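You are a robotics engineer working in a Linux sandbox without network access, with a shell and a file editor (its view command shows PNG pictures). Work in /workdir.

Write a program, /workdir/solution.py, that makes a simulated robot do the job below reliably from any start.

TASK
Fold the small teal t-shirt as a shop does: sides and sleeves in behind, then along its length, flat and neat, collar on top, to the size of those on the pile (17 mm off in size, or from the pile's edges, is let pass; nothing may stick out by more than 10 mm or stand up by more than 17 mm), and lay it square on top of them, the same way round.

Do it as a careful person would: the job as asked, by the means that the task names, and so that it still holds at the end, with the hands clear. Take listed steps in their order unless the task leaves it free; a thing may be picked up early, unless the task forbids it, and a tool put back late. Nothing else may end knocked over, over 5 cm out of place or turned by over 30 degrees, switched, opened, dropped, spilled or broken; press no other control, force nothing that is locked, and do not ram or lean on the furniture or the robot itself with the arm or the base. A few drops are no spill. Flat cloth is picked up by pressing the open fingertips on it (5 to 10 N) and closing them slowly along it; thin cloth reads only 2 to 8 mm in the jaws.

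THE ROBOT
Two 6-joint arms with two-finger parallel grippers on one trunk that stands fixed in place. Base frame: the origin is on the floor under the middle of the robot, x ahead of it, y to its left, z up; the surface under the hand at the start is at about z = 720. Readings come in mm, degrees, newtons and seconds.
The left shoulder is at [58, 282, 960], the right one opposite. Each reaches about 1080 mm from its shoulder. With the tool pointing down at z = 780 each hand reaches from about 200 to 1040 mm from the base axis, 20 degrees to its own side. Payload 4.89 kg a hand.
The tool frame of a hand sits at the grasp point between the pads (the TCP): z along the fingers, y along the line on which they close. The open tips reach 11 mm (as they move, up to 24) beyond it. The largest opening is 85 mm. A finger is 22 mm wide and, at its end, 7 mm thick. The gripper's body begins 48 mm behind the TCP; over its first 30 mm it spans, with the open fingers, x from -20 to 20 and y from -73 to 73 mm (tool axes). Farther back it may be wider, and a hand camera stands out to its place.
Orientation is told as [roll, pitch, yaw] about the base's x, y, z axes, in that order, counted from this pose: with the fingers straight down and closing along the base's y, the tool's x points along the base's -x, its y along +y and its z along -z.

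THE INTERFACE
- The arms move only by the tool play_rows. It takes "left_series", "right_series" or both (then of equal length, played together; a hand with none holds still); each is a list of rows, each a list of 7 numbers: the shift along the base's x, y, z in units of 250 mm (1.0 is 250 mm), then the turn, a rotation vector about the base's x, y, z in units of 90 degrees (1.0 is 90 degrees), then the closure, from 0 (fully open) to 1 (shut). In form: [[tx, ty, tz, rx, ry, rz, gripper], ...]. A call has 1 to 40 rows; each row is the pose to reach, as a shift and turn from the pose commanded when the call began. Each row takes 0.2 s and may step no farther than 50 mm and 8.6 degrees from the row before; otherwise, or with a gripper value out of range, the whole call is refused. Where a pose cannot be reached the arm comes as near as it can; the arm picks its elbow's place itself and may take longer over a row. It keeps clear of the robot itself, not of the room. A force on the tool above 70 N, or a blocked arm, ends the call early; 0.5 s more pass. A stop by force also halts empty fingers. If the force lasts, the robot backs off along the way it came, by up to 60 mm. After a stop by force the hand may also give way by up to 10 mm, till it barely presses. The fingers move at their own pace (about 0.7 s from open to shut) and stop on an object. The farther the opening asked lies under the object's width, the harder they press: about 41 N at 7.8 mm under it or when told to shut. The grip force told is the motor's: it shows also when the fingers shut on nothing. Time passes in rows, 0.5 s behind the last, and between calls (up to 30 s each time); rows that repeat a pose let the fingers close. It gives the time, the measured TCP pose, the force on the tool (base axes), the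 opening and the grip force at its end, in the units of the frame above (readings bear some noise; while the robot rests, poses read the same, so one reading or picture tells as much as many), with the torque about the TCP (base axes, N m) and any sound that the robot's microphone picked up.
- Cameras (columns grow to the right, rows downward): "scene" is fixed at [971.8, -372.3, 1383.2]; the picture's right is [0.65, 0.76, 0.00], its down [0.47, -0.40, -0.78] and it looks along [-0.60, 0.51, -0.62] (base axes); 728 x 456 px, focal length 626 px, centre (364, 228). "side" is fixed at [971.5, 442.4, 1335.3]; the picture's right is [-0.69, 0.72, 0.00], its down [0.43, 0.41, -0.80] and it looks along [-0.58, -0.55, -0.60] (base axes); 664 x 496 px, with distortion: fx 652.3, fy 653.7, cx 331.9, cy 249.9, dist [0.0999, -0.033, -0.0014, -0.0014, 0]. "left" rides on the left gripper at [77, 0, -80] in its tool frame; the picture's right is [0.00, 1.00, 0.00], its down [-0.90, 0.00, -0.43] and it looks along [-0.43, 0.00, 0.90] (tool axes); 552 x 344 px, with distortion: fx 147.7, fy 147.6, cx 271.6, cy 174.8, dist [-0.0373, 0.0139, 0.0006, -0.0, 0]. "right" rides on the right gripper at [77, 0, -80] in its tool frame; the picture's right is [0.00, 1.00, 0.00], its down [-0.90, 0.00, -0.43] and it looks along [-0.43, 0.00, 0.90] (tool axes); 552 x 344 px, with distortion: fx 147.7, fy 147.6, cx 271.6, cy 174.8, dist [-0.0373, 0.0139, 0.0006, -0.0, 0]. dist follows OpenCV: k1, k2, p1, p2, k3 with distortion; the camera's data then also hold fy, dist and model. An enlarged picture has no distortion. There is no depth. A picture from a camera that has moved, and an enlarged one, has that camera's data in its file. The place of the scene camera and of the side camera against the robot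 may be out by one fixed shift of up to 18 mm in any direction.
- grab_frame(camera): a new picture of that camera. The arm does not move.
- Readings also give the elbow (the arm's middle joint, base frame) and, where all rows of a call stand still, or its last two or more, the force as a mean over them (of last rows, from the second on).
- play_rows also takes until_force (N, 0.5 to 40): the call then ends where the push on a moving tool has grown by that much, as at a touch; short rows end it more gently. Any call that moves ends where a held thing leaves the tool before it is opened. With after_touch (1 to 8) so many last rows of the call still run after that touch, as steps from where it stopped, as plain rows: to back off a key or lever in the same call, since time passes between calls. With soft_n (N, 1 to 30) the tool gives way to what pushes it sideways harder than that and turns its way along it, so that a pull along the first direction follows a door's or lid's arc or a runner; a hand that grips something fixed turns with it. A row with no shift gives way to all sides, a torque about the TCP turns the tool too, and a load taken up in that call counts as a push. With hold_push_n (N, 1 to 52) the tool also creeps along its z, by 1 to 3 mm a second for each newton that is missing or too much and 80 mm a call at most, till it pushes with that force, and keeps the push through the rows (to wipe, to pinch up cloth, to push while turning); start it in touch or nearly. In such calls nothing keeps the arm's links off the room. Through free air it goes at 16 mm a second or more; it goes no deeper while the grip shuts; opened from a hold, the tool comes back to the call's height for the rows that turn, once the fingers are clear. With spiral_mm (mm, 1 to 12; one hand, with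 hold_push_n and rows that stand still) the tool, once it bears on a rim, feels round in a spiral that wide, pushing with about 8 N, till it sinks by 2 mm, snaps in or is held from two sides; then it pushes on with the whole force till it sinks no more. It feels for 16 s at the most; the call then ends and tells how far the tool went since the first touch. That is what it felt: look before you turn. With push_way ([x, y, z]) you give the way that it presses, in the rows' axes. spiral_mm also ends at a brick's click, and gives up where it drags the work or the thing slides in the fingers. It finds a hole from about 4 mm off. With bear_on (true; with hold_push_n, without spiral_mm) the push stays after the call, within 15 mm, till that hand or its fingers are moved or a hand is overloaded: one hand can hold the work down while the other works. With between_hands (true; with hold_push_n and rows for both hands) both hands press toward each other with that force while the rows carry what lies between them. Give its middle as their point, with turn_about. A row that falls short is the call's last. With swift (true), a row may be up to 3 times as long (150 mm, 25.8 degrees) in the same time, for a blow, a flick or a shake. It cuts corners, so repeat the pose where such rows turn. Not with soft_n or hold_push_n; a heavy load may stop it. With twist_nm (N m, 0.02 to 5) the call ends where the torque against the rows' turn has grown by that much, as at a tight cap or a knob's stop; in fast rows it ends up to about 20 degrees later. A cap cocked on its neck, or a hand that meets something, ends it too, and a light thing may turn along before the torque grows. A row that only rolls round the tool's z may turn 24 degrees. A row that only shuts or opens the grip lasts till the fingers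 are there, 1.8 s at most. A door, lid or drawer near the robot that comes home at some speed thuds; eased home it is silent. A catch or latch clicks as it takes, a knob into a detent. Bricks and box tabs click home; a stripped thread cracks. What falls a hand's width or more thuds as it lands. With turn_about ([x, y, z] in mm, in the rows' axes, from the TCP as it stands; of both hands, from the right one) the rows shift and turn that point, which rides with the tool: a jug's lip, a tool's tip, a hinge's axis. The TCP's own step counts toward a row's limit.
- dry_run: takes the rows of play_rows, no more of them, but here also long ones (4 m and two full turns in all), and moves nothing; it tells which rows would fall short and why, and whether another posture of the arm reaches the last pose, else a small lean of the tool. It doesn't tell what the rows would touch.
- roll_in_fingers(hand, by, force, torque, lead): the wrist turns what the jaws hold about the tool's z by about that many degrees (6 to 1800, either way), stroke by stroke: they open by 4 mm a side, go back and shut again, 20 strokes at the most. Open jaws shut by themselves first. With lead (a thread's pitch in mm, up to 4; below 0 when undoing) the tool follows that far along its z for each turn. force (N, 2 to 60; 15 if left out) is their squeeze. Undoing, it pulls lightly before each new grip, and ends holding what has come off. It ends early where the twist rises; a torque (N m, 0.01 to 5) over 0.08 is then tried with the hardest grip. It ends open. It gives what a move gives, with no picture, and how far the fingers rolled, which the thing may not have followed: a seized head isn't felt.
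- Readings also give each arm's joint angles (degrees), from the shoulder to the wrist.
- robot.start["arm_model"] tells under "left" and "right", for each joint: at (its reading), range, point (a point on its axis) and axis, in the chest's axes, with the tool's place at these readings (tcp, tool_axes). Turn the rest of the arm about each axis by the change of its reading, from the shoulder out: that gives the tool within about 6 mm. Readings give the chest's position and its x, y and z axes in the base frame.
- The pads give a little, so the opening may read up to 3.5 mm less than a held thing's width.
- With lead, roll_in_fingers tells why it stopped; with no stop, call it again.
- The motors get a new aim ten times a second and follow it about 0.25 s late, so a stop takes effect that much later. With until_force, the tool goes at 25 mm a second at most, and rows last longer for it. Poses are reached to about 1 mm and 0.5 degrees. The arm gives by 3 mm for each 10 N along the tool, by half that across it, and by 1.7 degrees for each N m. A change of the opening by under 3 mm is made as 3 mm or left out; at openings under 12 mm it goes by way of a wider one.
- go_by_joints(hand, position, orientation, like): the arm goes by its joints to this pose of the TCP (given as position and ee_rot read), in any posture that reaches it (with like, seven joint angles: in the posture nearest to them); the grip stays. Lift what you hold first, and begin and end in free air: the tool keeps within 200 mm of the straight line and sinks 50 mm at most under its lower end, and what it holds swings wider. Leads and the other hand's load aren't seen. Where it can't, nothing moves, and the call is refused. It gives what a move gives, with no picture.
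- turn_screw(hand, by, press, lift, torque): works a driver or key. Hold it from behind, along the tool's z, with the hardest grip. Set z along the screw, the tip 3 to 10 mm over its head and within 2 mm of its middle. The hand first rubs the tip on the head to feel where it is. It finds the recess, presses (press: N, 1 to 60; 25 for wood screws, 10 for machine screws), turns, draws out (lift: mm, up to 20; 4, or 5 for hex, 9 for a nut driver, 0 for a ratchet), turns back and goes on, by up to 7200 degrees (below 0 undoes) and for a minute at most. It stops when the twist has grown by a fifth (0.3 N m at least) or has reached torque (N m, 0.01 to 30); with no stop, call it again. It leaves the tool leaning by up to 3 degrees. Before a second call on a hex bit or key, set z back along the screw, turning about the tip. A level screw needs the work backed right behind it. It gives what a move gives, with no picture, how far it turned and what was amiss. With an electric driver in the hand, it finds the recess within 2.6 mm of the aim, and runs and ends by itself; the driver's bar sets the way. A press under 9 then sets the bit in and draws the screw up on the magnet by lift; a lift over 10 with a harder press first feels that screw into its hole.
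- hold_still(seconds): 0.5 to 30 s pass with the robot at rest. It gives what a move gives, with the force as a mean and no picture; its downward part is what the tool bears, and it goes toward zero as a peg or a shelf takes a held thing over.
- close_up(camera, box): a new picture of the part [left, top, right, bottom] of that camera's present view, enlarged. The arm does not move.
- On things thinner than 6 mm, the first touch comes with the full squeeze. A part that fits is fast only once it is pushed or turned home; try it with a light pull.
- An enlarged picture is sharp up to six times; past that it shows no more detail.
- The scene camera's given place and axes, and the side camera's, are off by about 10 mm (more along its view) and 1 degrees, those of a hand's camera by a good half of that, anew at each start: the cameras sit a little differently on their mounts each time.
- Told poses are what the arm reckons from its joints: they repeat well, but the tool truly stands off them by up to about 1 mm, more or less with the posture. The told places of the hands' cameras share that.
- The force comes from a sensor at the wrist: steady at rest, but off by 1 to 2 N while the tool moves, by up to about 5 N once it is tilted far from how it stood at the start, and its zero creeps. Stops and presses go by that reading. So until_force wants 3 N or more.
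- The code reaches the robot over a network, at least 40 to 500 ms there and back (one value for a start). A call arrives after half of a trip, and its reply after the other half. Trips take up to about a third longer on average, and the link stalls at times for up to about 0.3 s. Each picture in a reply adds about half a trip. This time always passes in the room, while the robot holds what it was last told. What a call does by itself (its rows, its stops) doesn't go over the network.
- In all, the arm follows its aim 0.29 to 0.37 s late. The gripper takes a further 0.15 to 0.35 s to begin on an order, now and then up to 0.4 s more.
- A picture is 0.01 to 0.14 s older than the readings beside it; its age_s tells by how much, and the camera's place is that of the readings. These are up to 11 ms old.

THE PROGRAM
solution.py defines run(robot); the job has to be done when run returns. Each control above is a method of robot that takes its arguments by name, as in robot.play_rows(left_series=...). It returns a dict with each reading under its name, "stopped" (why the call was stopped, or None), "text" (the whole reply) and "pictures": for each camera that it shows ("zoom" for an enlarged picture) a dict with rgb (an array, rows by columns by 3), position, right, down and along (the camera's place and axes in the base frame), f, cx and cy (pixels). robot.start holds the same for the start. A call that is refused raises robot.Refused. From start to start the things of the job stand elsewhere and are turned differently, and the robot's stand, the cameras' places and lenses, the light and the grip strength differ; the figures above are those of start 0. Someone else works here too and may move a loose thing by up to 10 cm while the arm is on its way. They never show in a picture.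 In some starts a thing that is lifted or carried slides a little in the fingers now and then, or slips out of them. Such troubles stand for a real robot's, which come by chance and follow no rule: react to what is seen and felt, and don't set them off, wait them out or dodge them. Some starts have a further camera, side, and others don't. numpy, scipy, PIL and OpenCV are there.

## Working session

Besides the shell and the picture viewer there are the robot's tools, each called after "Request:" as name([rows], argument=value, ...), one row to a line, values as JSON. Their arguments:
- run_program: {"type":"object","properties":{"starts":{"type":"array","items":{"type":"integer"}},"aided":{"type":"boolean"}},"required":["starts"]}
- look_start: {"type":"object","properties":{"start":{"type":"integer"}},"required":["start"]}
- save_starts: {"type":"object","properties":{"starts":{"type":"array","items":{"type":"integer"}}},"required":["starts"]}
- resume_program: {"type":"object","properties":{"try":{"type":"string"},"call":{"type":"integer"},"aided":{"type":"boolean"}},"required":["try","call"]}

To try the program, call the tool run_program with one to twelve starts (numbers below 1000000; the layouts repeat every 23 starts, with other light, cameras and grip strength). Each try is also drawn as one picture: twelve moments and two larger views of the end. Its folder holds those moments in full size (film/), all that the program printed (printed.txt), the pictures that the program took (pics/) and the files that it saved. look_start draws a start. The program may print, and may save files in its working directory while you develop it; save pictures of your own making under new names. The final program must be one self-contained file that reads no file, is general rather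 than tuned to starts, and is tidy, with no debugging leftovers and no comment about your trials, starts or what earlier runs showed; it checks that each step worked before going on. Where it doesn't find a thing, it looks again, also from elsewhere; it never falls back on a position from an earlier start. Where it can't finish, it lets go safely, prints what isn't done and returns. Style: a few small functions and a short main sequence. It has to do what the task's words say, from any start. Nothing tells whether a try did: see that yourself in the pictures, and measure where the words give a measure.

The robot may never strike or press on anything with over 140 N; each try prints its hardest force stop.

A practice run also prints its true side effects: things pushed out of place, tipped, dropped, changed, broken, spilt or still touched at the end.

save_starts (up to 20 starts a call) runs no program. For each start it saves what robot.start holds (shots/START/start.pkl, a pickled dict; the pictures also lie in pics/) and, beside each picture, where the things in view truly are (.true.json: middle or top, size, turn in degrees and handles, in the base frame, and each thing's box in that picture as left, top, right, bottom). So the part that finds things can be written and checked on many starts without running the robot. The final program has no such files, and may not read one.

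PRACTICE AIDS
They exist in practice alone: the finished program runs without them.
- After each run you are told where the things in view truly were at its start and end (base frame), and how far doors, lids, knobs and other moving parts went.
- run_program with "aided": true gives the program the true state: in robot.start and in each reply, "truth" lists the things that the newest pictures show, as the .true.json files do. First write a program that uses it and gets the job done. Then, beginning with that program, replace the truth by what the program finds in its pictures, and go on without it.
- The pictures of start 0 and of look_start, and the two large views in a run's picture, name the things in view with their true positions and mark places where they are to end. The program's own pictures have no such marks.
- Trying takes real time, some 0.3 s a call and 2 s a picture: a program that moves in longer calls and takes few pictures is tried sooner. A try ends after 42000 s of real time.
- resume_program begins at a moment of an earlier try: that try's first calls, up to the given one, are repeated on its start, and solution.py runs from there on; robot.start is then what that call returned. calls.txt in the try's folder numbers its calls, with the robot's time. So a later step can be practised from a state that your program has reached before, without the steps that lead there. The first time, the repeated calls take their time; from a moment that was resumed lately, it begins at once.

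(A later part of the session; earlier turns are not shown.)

```bash
cd /workdir/dev && ls && for f in p_base p_act tail; do cp $f.py ${f}_024.py; done; cat mk.sh; wc -l p_base.py p_act.py tail.py ../solution.py; cat p_base.py
```

```text
arm.py
cal.py
cal2.py
chain.py
cmpm.py
col.pkl
col.py
cr.py
ct.py
e1.py
e2.py
e3.py
e4.py
end.py
exp.py
fin.py
fl.py
ft.py
fv.py
geo.py
gw.py
hc.py
hm.py
lay.py
lg.sh
lib0.py
lib1.py
lib2.py
lk.py
m1.py
m2.py
m3.py
m4.py
m5.py
m6.py
m7.py
m_left0.png
m_left1.png
m_right0.png
m_right1.png
m_scene0.png
m_scene1.png
mk.py
mk.sh
mock.py
mock2.py
mockall.sh
mont.py
ov.py
p_act.py
p_act_014.py
p_act_016.py
p_act_017.py
p_act_018.py
p_act_019.py
p_act_020.py
p_act_022.py
p_act_023.py
p_base.py
p_base_016.py
p_base_017.py
p_base_018.py
p_base_019.py
p_base_020.py
p_base_022.py
p_base_023.py
ph.py
pk.py
pr.py
r2.py
r3.py
r4.py
r5.py
sh.py
sk.py
sl.py
sq.py
st.py
stg.py
strips.py
sv.py
t1.py
t2.py
t3.py
t4.py
t5.py
t6.py
t7.py
tail.py
tail_018.py
tail_019.py
tail_020.py
tail_022.py
tail_023.py
th.py
tp.py
tr.py
v.png
v2.png
variants.py
vis.py
x0.py
z.py
#!/bin/bash
cd /workdir/dev; python3 - $1 <<'P'
import pickle,os,sys
V={}
if os.path.exists('variants.py'): exec(open('variants.py').read())
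K={}
for n,v in V.items():
    s=pickle.load(open(f'/workdir/shots/{n}/start.pkl','rb')); k=tuple(round(x) for h in('left','right') for x in s[h+'_position']); assert k not in K,n; K[k]=v
open('../solution.py','w').write(open('p_base.py').read()+open('p_act.py').read()+open('tail.py').read().replace('#VARIANTS#','VARIANTS = %r'%K)+(open(sys.argv[1]).read() if sys.argv[1:] else ''))
P
python3 -m py_compile ../solution.py && echo built
   485 p_base.py
   585 p_act.py
   192 tail.py
  1262 ../solution.py
  2524 total
"""Folds the teal t-shirt as a shop does and lays it on the pile.

The shirt is shaken out and laid face down. Its sides and sleeves are turned in, then its hem onto
the collar end. Lifted by that crease and laid from the pile's far edge, it comes to lie collar up.

All places are in a table frame: x runs from the table's front edge inward, y to the left
along that edge from the middle of the free lane, z up from the table top (mm, degrees).
A hand pose is [x, y, z of the shut fingertips, yaw, lean toward x, lean toward y, jaw gap].
"""
from collections import namedtuple
from contextlib import suppress
from functools import partial
from itertools import combinations, product, starmap

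import cv2
import numpy as np
from scipy.interpolate import interp1d
from scipy.optimize import least_squares
from scipy.spatial.transform import Rotation

HANDS = ('left', 'right')
SIDE = {'left': 1, 'right': -1}
OTHER = {'left': 'right', 'right': 'left'}
TABLE_Z = 720.0
FINGER = 24.0                       # shut fingertips beyond the TCP
OPEN = 85.0
SPAN = 490.0                        # the shirt from sleeve to sleeve
AREA = 126000.0                     # its body covers at least so much when it lies without pleats
WALL_GAP = 75.0                     # between the table's right end and the wall
RIM = 13.0                          # a folded shirt's outline lies so far under its top
NUDGE = 42.0                        # the pile may be slid by so much
SPREAD = 18.0                       # the sides' folds open out by so much as the shirt is laid on the pile
TOLERANCE = 17.0
AHEAD, LEFT = np.array([1.0, 0.0]), np.array([0.0, 1.0])
FACING = {'left': -90, 'right': 90}     # yaws at which the jaws close along x, with the cameras outside

Box = namedtuple('Box', 'centre axis length width')
# A point of the cloth's edge, the way out of the cloth there, a yaw to stay near, and the fingers' lean.
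Grip = namedtuple('Grip', 'edge outward yaw lean', defaults=[np.zeros(2)])
# How far inside the edge the inner finger lands, the jaw gap, the tilt that lowers the outer finger, the push,
# and the shove inward that makes up for the way the closing finger drags the cloth.
Bite = namedtuple('Bite', 'depth gap tilt force shove', defaults=[0])
# On the crease: the fingers' sideways lean, their forward lean at the end of the lay,
# their distance from the shirt's middle, and that from the line between the hands.
Hold = namedtuple('Hold', 'slant pitch across skew', defaults=[0])
HEAP = Bite(22.5, 45, 0, 7)
LOOSE_SLEEVE = Bite(28, 40, 0, 7)
HEM = Bite(20, 32, 5, 7)
SIDE_EDGE = Bite(19, 32, 2, 7, 14)
SLEEVE = Bite(21, 32, 3, 7, 10)
STRIP = Bite(23, 35, 7, 9, 13)
CREASE = Bite(33, 41, 9, 10)


class Failed(Exception):
    """A step did not work and cannot be made good."""


class Mishap(Failed):
    """A step went wrong in a way that a fresh start may mend."""


class Slipped(Mishap):
    """The cloth left the fingers while it was carried."""


# ---------------------------------------------------------------- geometry

def unit(v):
    return np.asarray(v, float) / max(np.linalg.norm(v), 1e-9)


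def perp(v):
    return np.array([-v[1], v[0]])


def heading(v):
    return np.degrees(np.arctan2(v[1], v[0]))


def toward(angle):
    return np.array([np.cos(np.radians(angle)), np.sin(np.radians(angle))])


def clearance(box, point):
    offset = np.abs(np.array([box.axis, perp(box.axis)]) @ (point - box.centre))
    return np.linalg.norm(np.maximum(0, offset - (box.length / 2, box.width / 2)))


def extreme(points, way):
    if not len(points):
        raise Mishap('the cloth does not lie where it should')
    return points[np.argmax(points @ way)]


def pose(xy, z, yaw=0.0, lean=(0, 0), gap=0.0):
    return np.array([xy[0], xy[1], z, yaw, lean[0], lean[1], gap], float)


def jaw_yaw(axis, near):
    """The yaw nearest to `near` at which the jaws close along `axis`."""
    return (heading(axis) - near) % 180 - 90 + near


def attitude(turn):
    """The yaw and lean of a turn."""
    axes = turn.as_matrix()
    lean = -unit(axes[:2, 2]) * np.degrees(np.arccos(min(1, axes[2, 2])))
    return (Rotation.from_rotvec([-lean[1], lean[0], 0], degrees=True) * turn).as_rotvec(degrees=True)[2], lean


def tool_pose(poses):
    """TCP positions and turns of hand poses."""
    turn = (Rotation.from_rotvec(poses[:, [5, 4, 4]] * [1, -1, 0], degrees=True)
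            * Rotation.from_rotvec(poses[:, [3, 3, 3]] * [0, 0, 1], degrees=True))
    axes = turn.as_matrix()
    tcp = poses[:, :3] + FINGER * axes[:, :, 2]
    tcp[:, 2] += 9 * np.abs(axes[:, 2, 0])
    return tcp, turn


# ---------------------------------------------------------------- arms

class Arms:
    """Moves both hands and takes their pictures, in the table frame."""

    def __init__(self, robot):
        self.robot, self.reading = robot, robot.start
        self.mount = {hand: np.zeros(6) for hand in HANDS}
        self.at = {hand: pose((0, 0), 0, gap=OPEN) for hand in HANDS}
        self.origin, self.turn = np.array([0, 0, TABLE_Z]), Rotation.identity()
        self.wall = np.array([-50, -2000])      # the corner at which the wall on the right begins
        self.last_view = None
        self.shift_frame((0, 0), 0)

    def shift_frame(self, origin, angle):
        self.origin = self.origin + self.turn.apply([*origin, 0])
        self.turn = self.turn * Rotation.from_euler('z', angle, degrees=True)
        self.base = {hand: self.local([60, 420 * SIDE[hand], 960]) for hand in HANDS}
        for hand in HANDS:
            self.resync(hand)

    def local(self, point):
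        return self.turn.inv().apply(np.asarray(point) - self.origin)

    def resync(self, hand):
        """Takes the hand's pose from the last reading."""
        turn = self.turn.inv() * Rotation.from_euler('xyz', self.reading[hand + '_ee_rot'], degrees=True)
        axes = turn.as_matrix()
        tip = self.local(self.reading[hand + '_position']) - FINGER * axes[:, 2]
        self.at[hand] = pose(tip, tip[2] - 9 * abs(axes[2, 0]), *attitude(turn), self.at[hand][6])

    def joints(self, hand, poses):
        """The places of the elbow and the three wrist joints at these poses, and the arm's stretch."""
        tcp, turn = tool_pose(np.atleast_2d(poses))
        back = turn.as_matrix()[:, :, 2]
        third = tcp + 242 * back - self.base[hand]
        plane = (np.arctan2(third[:, 1], third[:, 0])
                 + SIDE[hand] * np.arcsin(np.minimum(1, 134 / np.hypot(third[:, 0], third[:, 1]))))
        ahead, across = np.c_[np.cos(plane), np.sin(plane), 0 * plane], np.c_[-np.sin(plane), np.cos(plane), 0 * plane]
        link = np.cross(across, back)
        second = third - 100 * link / np.linalg.norm(link, axis=1, keepdims=True)
        first = second + 134 * SIDE[hand] * across
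        stretch = np.linalg.norm(first, axis=1)
        rise = (np.arctan2(first[:, 2], (first * ahead).sum(1))
                + np.arccos(np.clip((stretch ** 2 + 425 ** 2 - 392 ** 2) / (850 * stretch), -1, 1)))
        elbow = 425 * (np.cos(rise)[:, None] * ahead + np.outer(np.sin(rise), [0, 0, 1]))
        return np.array([elbow, first, second, third]) + self.base[hand], stretch

    def spare_reach(self, hand, poses):
        return 817 - self.joints(hand, poses)[1]

    def room(self, hand, poses):
        """How far the arm is from the shoulders, the chest and the wall."""
        joints, stretch = self.joints(hand, poses)
        wrist = (joints[1:] - self.local([0, 0, 0])) @ self.turn.as_matrix().T
        arm = np.vstack([np.linspace(joints[0], joints[1], 9), joints[2:]])
        return np.min([stretch - 170, np.linalg.norm((joints[3] - self.base[hand])[:, :2], axis=1) - 170,
                       np.linalg.norm((joints[1:] - self.base[OTHER[hand]])[..., :2], axis=2).min(0) - 300,
                       np.maximum(wrist[..., 0] - 210, np.abs(wrist[..., 1]) - 360).min(0),
                       np.maximum(arm[..., 1] - self.wall[1], self.wall[0] - arm[..., 0]).min(0) - 74], 0)

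    def roomy(self, paths):
        """The paths, with the tools' lean changed, for all alike, as little as gives the arms room."""
        changes = np.zeros((33 * 33, 7))
        changes[:, 4:6] = np.mgrid[-48:49:3, -48:49:3].reshape(2, -1).T
        best = [changes[0] * 0]
        for index in range(25, 201, 25):
            if all(self.room(hand, path[index])[0] > 0 for hand, path in paths.items()):
                best.append(best[0])
                continue
            cost = (changes ** 2 + (changes - best[-1]) ** 2 / 2).sum(1)
            for hand, path in paths.items():
                options = path[index] + changes
                too_flat = np.linalg.norm(options[:, 4:6], axis=1) > 46
                cost += 20 * np.minimum(0, self.room(hand, options)) ** 2 + 1e4 * too_flat
            best.append(changes[np.argmin(cost)])
        change = interp1d(range(0, 201, 25), best, axis=0)(range(201))
        return {hand: self.leaned(hand, path + change) for hand, path in paths.items()}

    def shortfall(self, hand, poses, margin=11):
        """How much reach or room the arm lacks at these poses."""
        return np.max([margin - self.spare_reach(hand, poses), 1 - self.room(hand, poses), np.zeros(len(poses))], 0)

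    def leaned(self, hand, poses):
        """The poses, leaning away from the arm as far as reach demands."""
        poses = np.array(poses, float, ndmin=2)
        out = poses[:, :2] - self.base[hand][:2]
        out /= np.linalg.norm(out, axis=1, keepdims=True) + 1e-9
        steepest = np.interp(poses[:, 2], [0, 220], [45, 72])
        for _ in range(180):
            short = (self.spare_reach(hand, poses) < 10) & ((poses[:, 4:6] * out).sum(1) < steepest)
            if not short.any():
                break
            poses[short, 4:6] += 0.5 * out[short]
        return poses

    def reaches(self, hand, target):
        target = self.leaned(hand, target)
        return np.linalg.norm(target[0, 4:6]) <= 36 and self.spare_reach(hand, target)[0] > 5

    def plan(self, ways, step):
        """Rows through each hand's waypoints, within the limits of a step."""
        rows = {hand: [self.at[hand]] for hand in ways}
        for leg, limit in enumerate(np.broadcast_to(step, len(next(iter(ways.values()))))):
            fine = self.roomy({hand: np.linspace(rows[hand][-1], way[leg], 201) for hand, way in ways.items()})
            cost = np.full(200, 1e-9)
            for poses in fine.values():
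                tcp, turn = tool_pose(poses)
                cost = np.max([cost, np.linalg.norm(np.diff(tcp, axis=0), axis=1) / limit,
                               np.degrees((turn[1:] * turn[:-1].inv()).magnitude()) / 7.6], axis=0)
            total = np.r_[0, np.cumsum(cost)]
            marks = np.linspace(0, total[-1], int(np.ceil(total[-1])) + 1)[1:]
            for hand, poses in fine.items():
                rows[hand] += list(np.stack([np.interp(marks, total, column) for column in poses.T], 1))
        return {hand: np.array(poses[1:]) for hand, poses in rows.items()}

    def series(self, rows):
        arguments = {}
        for hand, poses in rows.items():
            tcp, turn = tool_pose(np.vstack([self.at[hand], poses]))
            shifts = self.turn.apply(tcp[1:] - tcp[0]) / 250
            turns = self.turn.apply((turn[1:] * turn[0].inv()).as_rotvec(degrees=True)) / 90
            arguments[hand + '_series'] = np.c_[shifts, turns, np.clip(1 - poses[:, 6] / OPEN, 0, 1)].tolist()
        return arguments

    def can_move(self, ways):
        rows = {hand: poses[:40] for hand, poses in self.plan(ways, 48).items()}
        return 'short' not in self.robot.dry_run(**self.series(rows))['text']

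    def move(self, ways, step=48, **options):
        """Moves through the waypoints; False where the move was stopped or fell short."""
        rows = self.plan(ways, step)
        for first in range(0, len(next(iter(rows.values()))), 40):
            part = {hand: poses[first:first + 40] for hand, poses in rows.items()}
            self.reading = self.robot.play_rows(**self.series(part), **options)
            self.at.update({hand: poses[-1] for hand, poses in part.items()})
            if self.reading['stopped'] or 'short' in self.reading['text']:
                for hand in part:
                    self.resync(hand)
                return False
        return True

    def shifted(self, hand, xy=(0, 0), up=0, gap=None):
        target = self.at[hand] + pose(xy, up)
        target[6] = target[6] if gap is None else gap
        return target

    def raised(self, hand, z):
        return self.shifted(hand, up=max(0, z - self.at[hand][2]))

    def holds(self, hand):
        return 0.4 < self.reading[hand + '_grip_width'] < 20

    def push(self, hand):
        return self.reading[hand + '_force'][2]

    def picture(self, hand):
        """An enlarged picture of the part of a hand camera's view that the fingers leave free."""
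        lens = self.robot.start['pictures'][hand]
        box = np.array([-1.03, -1.1, 1.03, 0.19]) * lens['f'] + [lens['cx'], lens['cy']] * 2
        reply = self.robot.close_up(camera=hand, box=[int(max(0, side)) for side in box])
        return dict(reply['pictures']['zoom'], hand=hand)

    def wide_picture(self, hand):
        return dict(self.robot.grab_frame(camera=hand)['pictures'][hand], hand=hand)

    def camera(self, picture, mount=None):
        """Place and axes (as columns) of a picture's camera, corrected for how it sits on its mount."""
        mount = self.mount[picture['hand']] if mount is None else mount
        axes = self.turn.inv().as_matrix() @ np.c_[picture['right'], picture['down'], picture['along']]
        return (self.local(picture['position']) + axes @ mount[:3],
                axes @ Rotation.from_rotvec(mount[3:], degrees=True).as_matrix())


# ---------------------------------------------------------------- seeing

def top_view(arms, picture, z, centre=(250, 0), half=(480, 640), res=2.0):
    """The picture laid onto the plane at height z: colours (black where unseen) and each pixel's place."""
    grid = np.dstack(np.meshgrid(*[np.arange(c - h, c + h, res) for c, h in zip(centre, half)], indexing='ij'))
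    place, axes = arms.camera(picture)
    ray = (np.dstack([grid, np.full(grid.shape[:2], z)]) - place) @ axes
    flat = np.clip(ray[..., :2] / np.maximum(ray[..., 2:], 1), -2.3, 2.3)
    k1, k2 = picture.get('dist', (0, 0))[:2]
    r2 = (flat ** 2).sum(2, keepdims=True)
    pixel = flat * (1 + k1 * r2 + k2 * r2 ** 2) * picture['f'] + [picture['cx'] - 0.5, picture['cy'] - 0.5]
    rgb = cv2.remap(np.maximum(picture['rgb'], 1), pixel.astype(np.float32), None, cv2.INTER_LINEAR)
    return rgb.astype(np.float32), grid


def seen(rgb, margin=3):
    return cv2.erode((rgb.min(2) >= 1).astype(np.uint8), np.ones((2 * margin + 1,) * 2)) > 0


def channels(rgb):
    return cv2.GaussianBlur(rgb, (0, 0), 0.8).transpose(2, 0, 1)


def is_teal(rgb):
    """Where the picture is teal, allowing for its colour cast and its compressed highlights."""
    red, green, blue = channels(rgb)
    grey = (red > 0.8 * green) & (red < 1.12 * green) & (green > 60) & (green < 210)
    cast = np.median(red[grey] / green[grey]) if grey.sum() > 200 else 0.95
    true_red, true_green = (np.minimum(light, 200) - 55 * np.log(1 - np.clip(light - 200, 0, 53) / 56)
                            for light in (red, green))
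    return ((true_red < 0.81 * cast * true_green - 2) & (red < 0.93 * cast * green)
            & (blue > 0.75 * green) & (blue < 1.38 * green))


def blobs(mask):
    """The filled patches of a mask, largest first."""
    mask = cv2.morphologyEx(mask.astype(np.uint8), cv2.MORPH_OPEN, np.ones((3, 3)))
    contours = cv2.findContours(mask, cv2.RETR_EXTERNAL, cv2.CHAIN_APPROX_SIMPLE)[0]
    return [cv2.drawContours(np.zeros_like(mask), [contour], 0, 1, -1) > 0
            for contour in sorted(contours, key=cv2.contourArea, reverse=True)[:6]]


def shirt_points(arms, picture, z=6, **window):
    """The places, 2 mm apart, that the shirt covers; None where it is not in view."""
    rgb, grid = top_view(arms, picture, z, **window)
    patches = blobs(is_teal(rgb))
    return grid[patches[0]] if patches and patches[0].sum() > 400 else None


def shows_print(arms, picture):
    """Whether the shirt's yellow print faces up."""
    rgb, grid = top_view(arms, picture, 6)
    red, green, blue = channels(rgb)
    shirt = cv2.morphologyEx(blobs(is_teal(rgb))[0].astype(np.uint8), cv2.MORPH_CLOSE, np.ones((41, 41))) > 0
    return ((red > 1.4 * blue) & (green > 1.3 * blue) & shirt & (grid[..., 0] > 10)).sum() > 300


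def profile(points, centre, axis, stations):
    """The right and left bound of the points at these stations along an axis."""
    along, across = (points - centre) @ axis, (points - centre) @ perp(axis)
    slices = [across[np.abs(along - station) <= max(3, np.abs(along - station).min())] for station in stations]
    return np.array([(part.min() - 1, part.max() + 1) for part in slices])


def fit_box(points, axis, band=(0.15, 0.75)):
    """The box whose sides follow those of the points within a band of their length."""
    centre = points.mean(0)
    for _ in range(3):
        along = (points - centre) @ axis
        ends = np.partition(along, (6, -7))[[6, -7]]
        stations = ends[0] + np.linspace(*band, 21) * (ends[1] - ends[0])
        bounds = profile(points, centre, axis, stations)
        middle = bounds.mean(1)
        slope = np.median([(middle[j] - middle[i]) / (stations[j] - stations[i])
                           for i, j in combinations(range(21), 2)])
        offset = np.median(middle - slope * (stations - ends.mean()))
        centre, axis = centre + axis * ends.mean() + perp(axis) * offset, unit(axis + slope * perp(axis))
    return Box(centre, axis, ends[1] - ends[0] + 3, np.median(np.diff(bounds)))


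def features(arms, picture):
    """Rays (in the camera's axes), descriptors and directions of a picture's distinct spots."""
    rgb, grid = top_view(arms, picture, 15, (130, 0), (520, 640), 1.6)
    grey = np.clip(np.log(rgb.mean(2) + 12) * 90 - 240, 0, 255).astype(np.uint8)
    finder = cv2.SIFT_create(1000, contrastThreshold=0.01)
    spots, descriptors = finder.detectAndCompute(grey, seen(rgb, 7).astype(np.uint8))
    places = grid[0, 0] + (np.array([spot.pt[::-1] for spot in spots]).reshape(-1, 2) - 0.25) * 1.6
    place, axes = arms.camera(picture)
    rays = (np.c_[places, np.full(len(places), 15)] - place) @ axes
    return rays / np.linalg.norm(rays, axis=1, keepdims=True), descriptors, np.radians([spot.angle for spot in spots])


def ray_misses(camera_a, camera_b, rays_a, rays_b):
    """By how many pixels pairs of rays fail to meet."""
    a, b, baseline = rays_a @ camera_a[1].T, rays_b @ camera_b[1].T, camera_b[0] - camera_a[0]
    return 250 * np.cross(a, b) @ baseline / np.sqrt((np.cross(baseline, a) ** 2 + np.cross(baseline, b) ** 2).sum(1))


def calibrate(arms, pictures):
    """Finds how the hand cameras sit on their mounts, so that rays to the same spot meet."""
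    found = [(index, features(arms, picture)) for index, picture in enumerate(pictures)]
    pairs = []
    for (i, a), (j, b) in combinations([entry for entry in found if len(entry[1][0]) > 10], 2):
        match = np.array([(best.queryIdx, best.trainIdx) for best, second in cv2.BFMatcher().knnMatch(a[1], b[1], k=2)
                          if best.distance < 0.8 * second.distance], int).reshape(-1, 2).T
        rays = a[0][match[0]], b[0][match[1]]
        good = ((np.abs(ray_misses(arms.camera(pictures[i]), arms.camera(pictures[j]), *rays)) < 9)
                & (np.cos(a[2][match[0]] - b[2][match[1]]) > 0.95))
        pairs.append((i, j, rays[0][good], rays[1][good]))

    def residuals(mounts, scale):
        cameras = [arms.camera(p, mounts.reshape(2, 6)[HANDS.index(p['hand'])]) for p in pictures]
        miss = np.concatenate([[]] + [ray_misses(cameras[i], cameras[j], a, b) for i, j, a, b in pairs])
        return np.r_[scale * np.sign(miss) * np.sqrt(np.log1p((miss / scale) ** 2)),
                     mounts / np.tile([13, 13, 25, 1.3, 1.3, 1.3], 2)]

    mounts = np.zeros(12)
    for scale in (2, 0.4):
        mounts = least_squares(residuals, mounts, args=(scale,)).x
    arms.mount = dict(zip(HANDS, mounts.reshape(2, 6)))


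def find_edge(arms, pictures, heap):
    """The table's front edge, as the floor's straight border: its point before the heap and its normal's angle."""
    border = []
    for picture in pictures:
        rgb, grid = top_view(arms, picture, 0, heap, (600, 600), 3)
        red, green, blue = channels(rgb)
        floor = ((red > 1.15 * green) & (red > 1.45 * blue)).astype(np.uint8)
        floor = cv2.morphologyEx(floor, cv2.MORPH_OPEN, np.ones((3, 3))) > 0
        border.append(grid[floor & ~np.roll(floor, -1, 0) & seen(rgb)] + [1.5, 0] - heap)
    border = np.vstack(border)
    bins = np.arange(-500, -100, 2)
    votes = {angle: np.convolve(np.histogram(border @ toward(angle), bins)[0], [1, 2, 2, 2, 1], 'same')
             for angle in np.arange(-70, 70, 0.5)}
    angle = max(votes, key=lambda key: votes[key].max())
    if votes[angle].max() < 120:
        return None
    return heap + toward(angle) * (bins[votes[angle].argmax()] + 1), angle


def pile_points(arms, picture, z):
    """The places and colours of the pile's top shirt: the nearest coloured patch of a shirt's size."""
    rgb, grid = top_view(arms, picture, z)
    colour = cv2.GaussianBlur(rgb, (0, 0), 0.8)
    tint = colour / (colour.sum(2, keepdims=True) + 3)
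    vivid = (np.ptp(colour, axis=2) > 0.45 * colour.max(2) + 3) & ~is_teal(rgb) & (grid[..., 0] > 15)
    patches = [patch for patch in blobs(vivid) if 6000 < patch.sum() < 22000]
    if not patches:
        return None
    patch = min(patches, key=lambda patch: abs(grid[patch][:, 1].mean()))
    top = blobs(patch & (np.linalg.norm(tint - np.median(tint[patch], 0), axis=2) < 0.085))[0]
    if not seen(rgb)[top].all():
        return None
    return grid[top], top, rgb


def pile_box(points, top, rgb):
    """The pile's box, its axis toward the end that shows the collar's seams."""
    corners = cv2.boxPoints(cv2.minAreaRect(points.astype(np.float32)))
    axis = unit(max(corners[1] - corners[0], corners[2] - corners[1], key=np.linalg.norm))
    shade = np.log(cv2.GaussianBlur(rgb.sum(2), (0, 0), 1) + 9)
    seams = np.abs(shade - cv2.GaussianBlur(shade, (0, 0), 3))[top]
    inner = (cv2.erode(top.astype(np.uint8), np.ones((13, 13))) > 0)[top]
    along, across = (points - points.mean(0)) @ axis, (points - points.mean(0)) @ perp(axis)
    score = [seams[inner & (way * along > 30) & (np.abs(across) < 55)].mean() for way in (1, -1)]
    box = fit_box(points, axis if score[0] > score[1] else -axis)
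    return box._replace(length=box.length + 5, width=box.width + 8)     # the rounded rim lies in shade


def left_bound(arms, pictures, beyond):
    """Where, left of `beyond`, other things begin on the table; they show as sharp edges in several pictures."""
    cluttered = 0
    for picture in pictures:
        rgb, grid = top_view(arms, picture, 10, (250, 0), (225, 600))
        shade = np.log(cv2.GaussianBlur(rgb.sum(2), (0, 0), 1) + 30)
        sharp = (np.hypot(*np.gradient(shade)) > 0.09) & seen(rgb, 5)
        cluttered = cluttered + cv2.dilate(sharp.astype(np.uint8), np.ones((5, 5)))
    taken = grid[0, :, 1][(cluttered >= 2).sum(0) > 20]
    return taken[taken > beyond].min(initial=600) + 6


def table_end(arms, pictures, beyond):
    """Where, right of `beyond`, the table ends: the strongest straight step in shade that the pictures share."""
    steps = 0
    for picture in pictures:
        rgb, grid = top_view(arms, picture, 0, (250, beyond - 200), (230, 200))
        step = np.diff(np.log(cv2.GaussianBlur(rgb, (0, 0), 1.5) + 20), axis=1) * seen(rgb, 7)[:, 1:, None]
        steps = steps + np.abs(np.clip(step, -0.03, 0.03).mean(0)).sum(1)
    return grid[0, np.argmax(steps), 1]
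```

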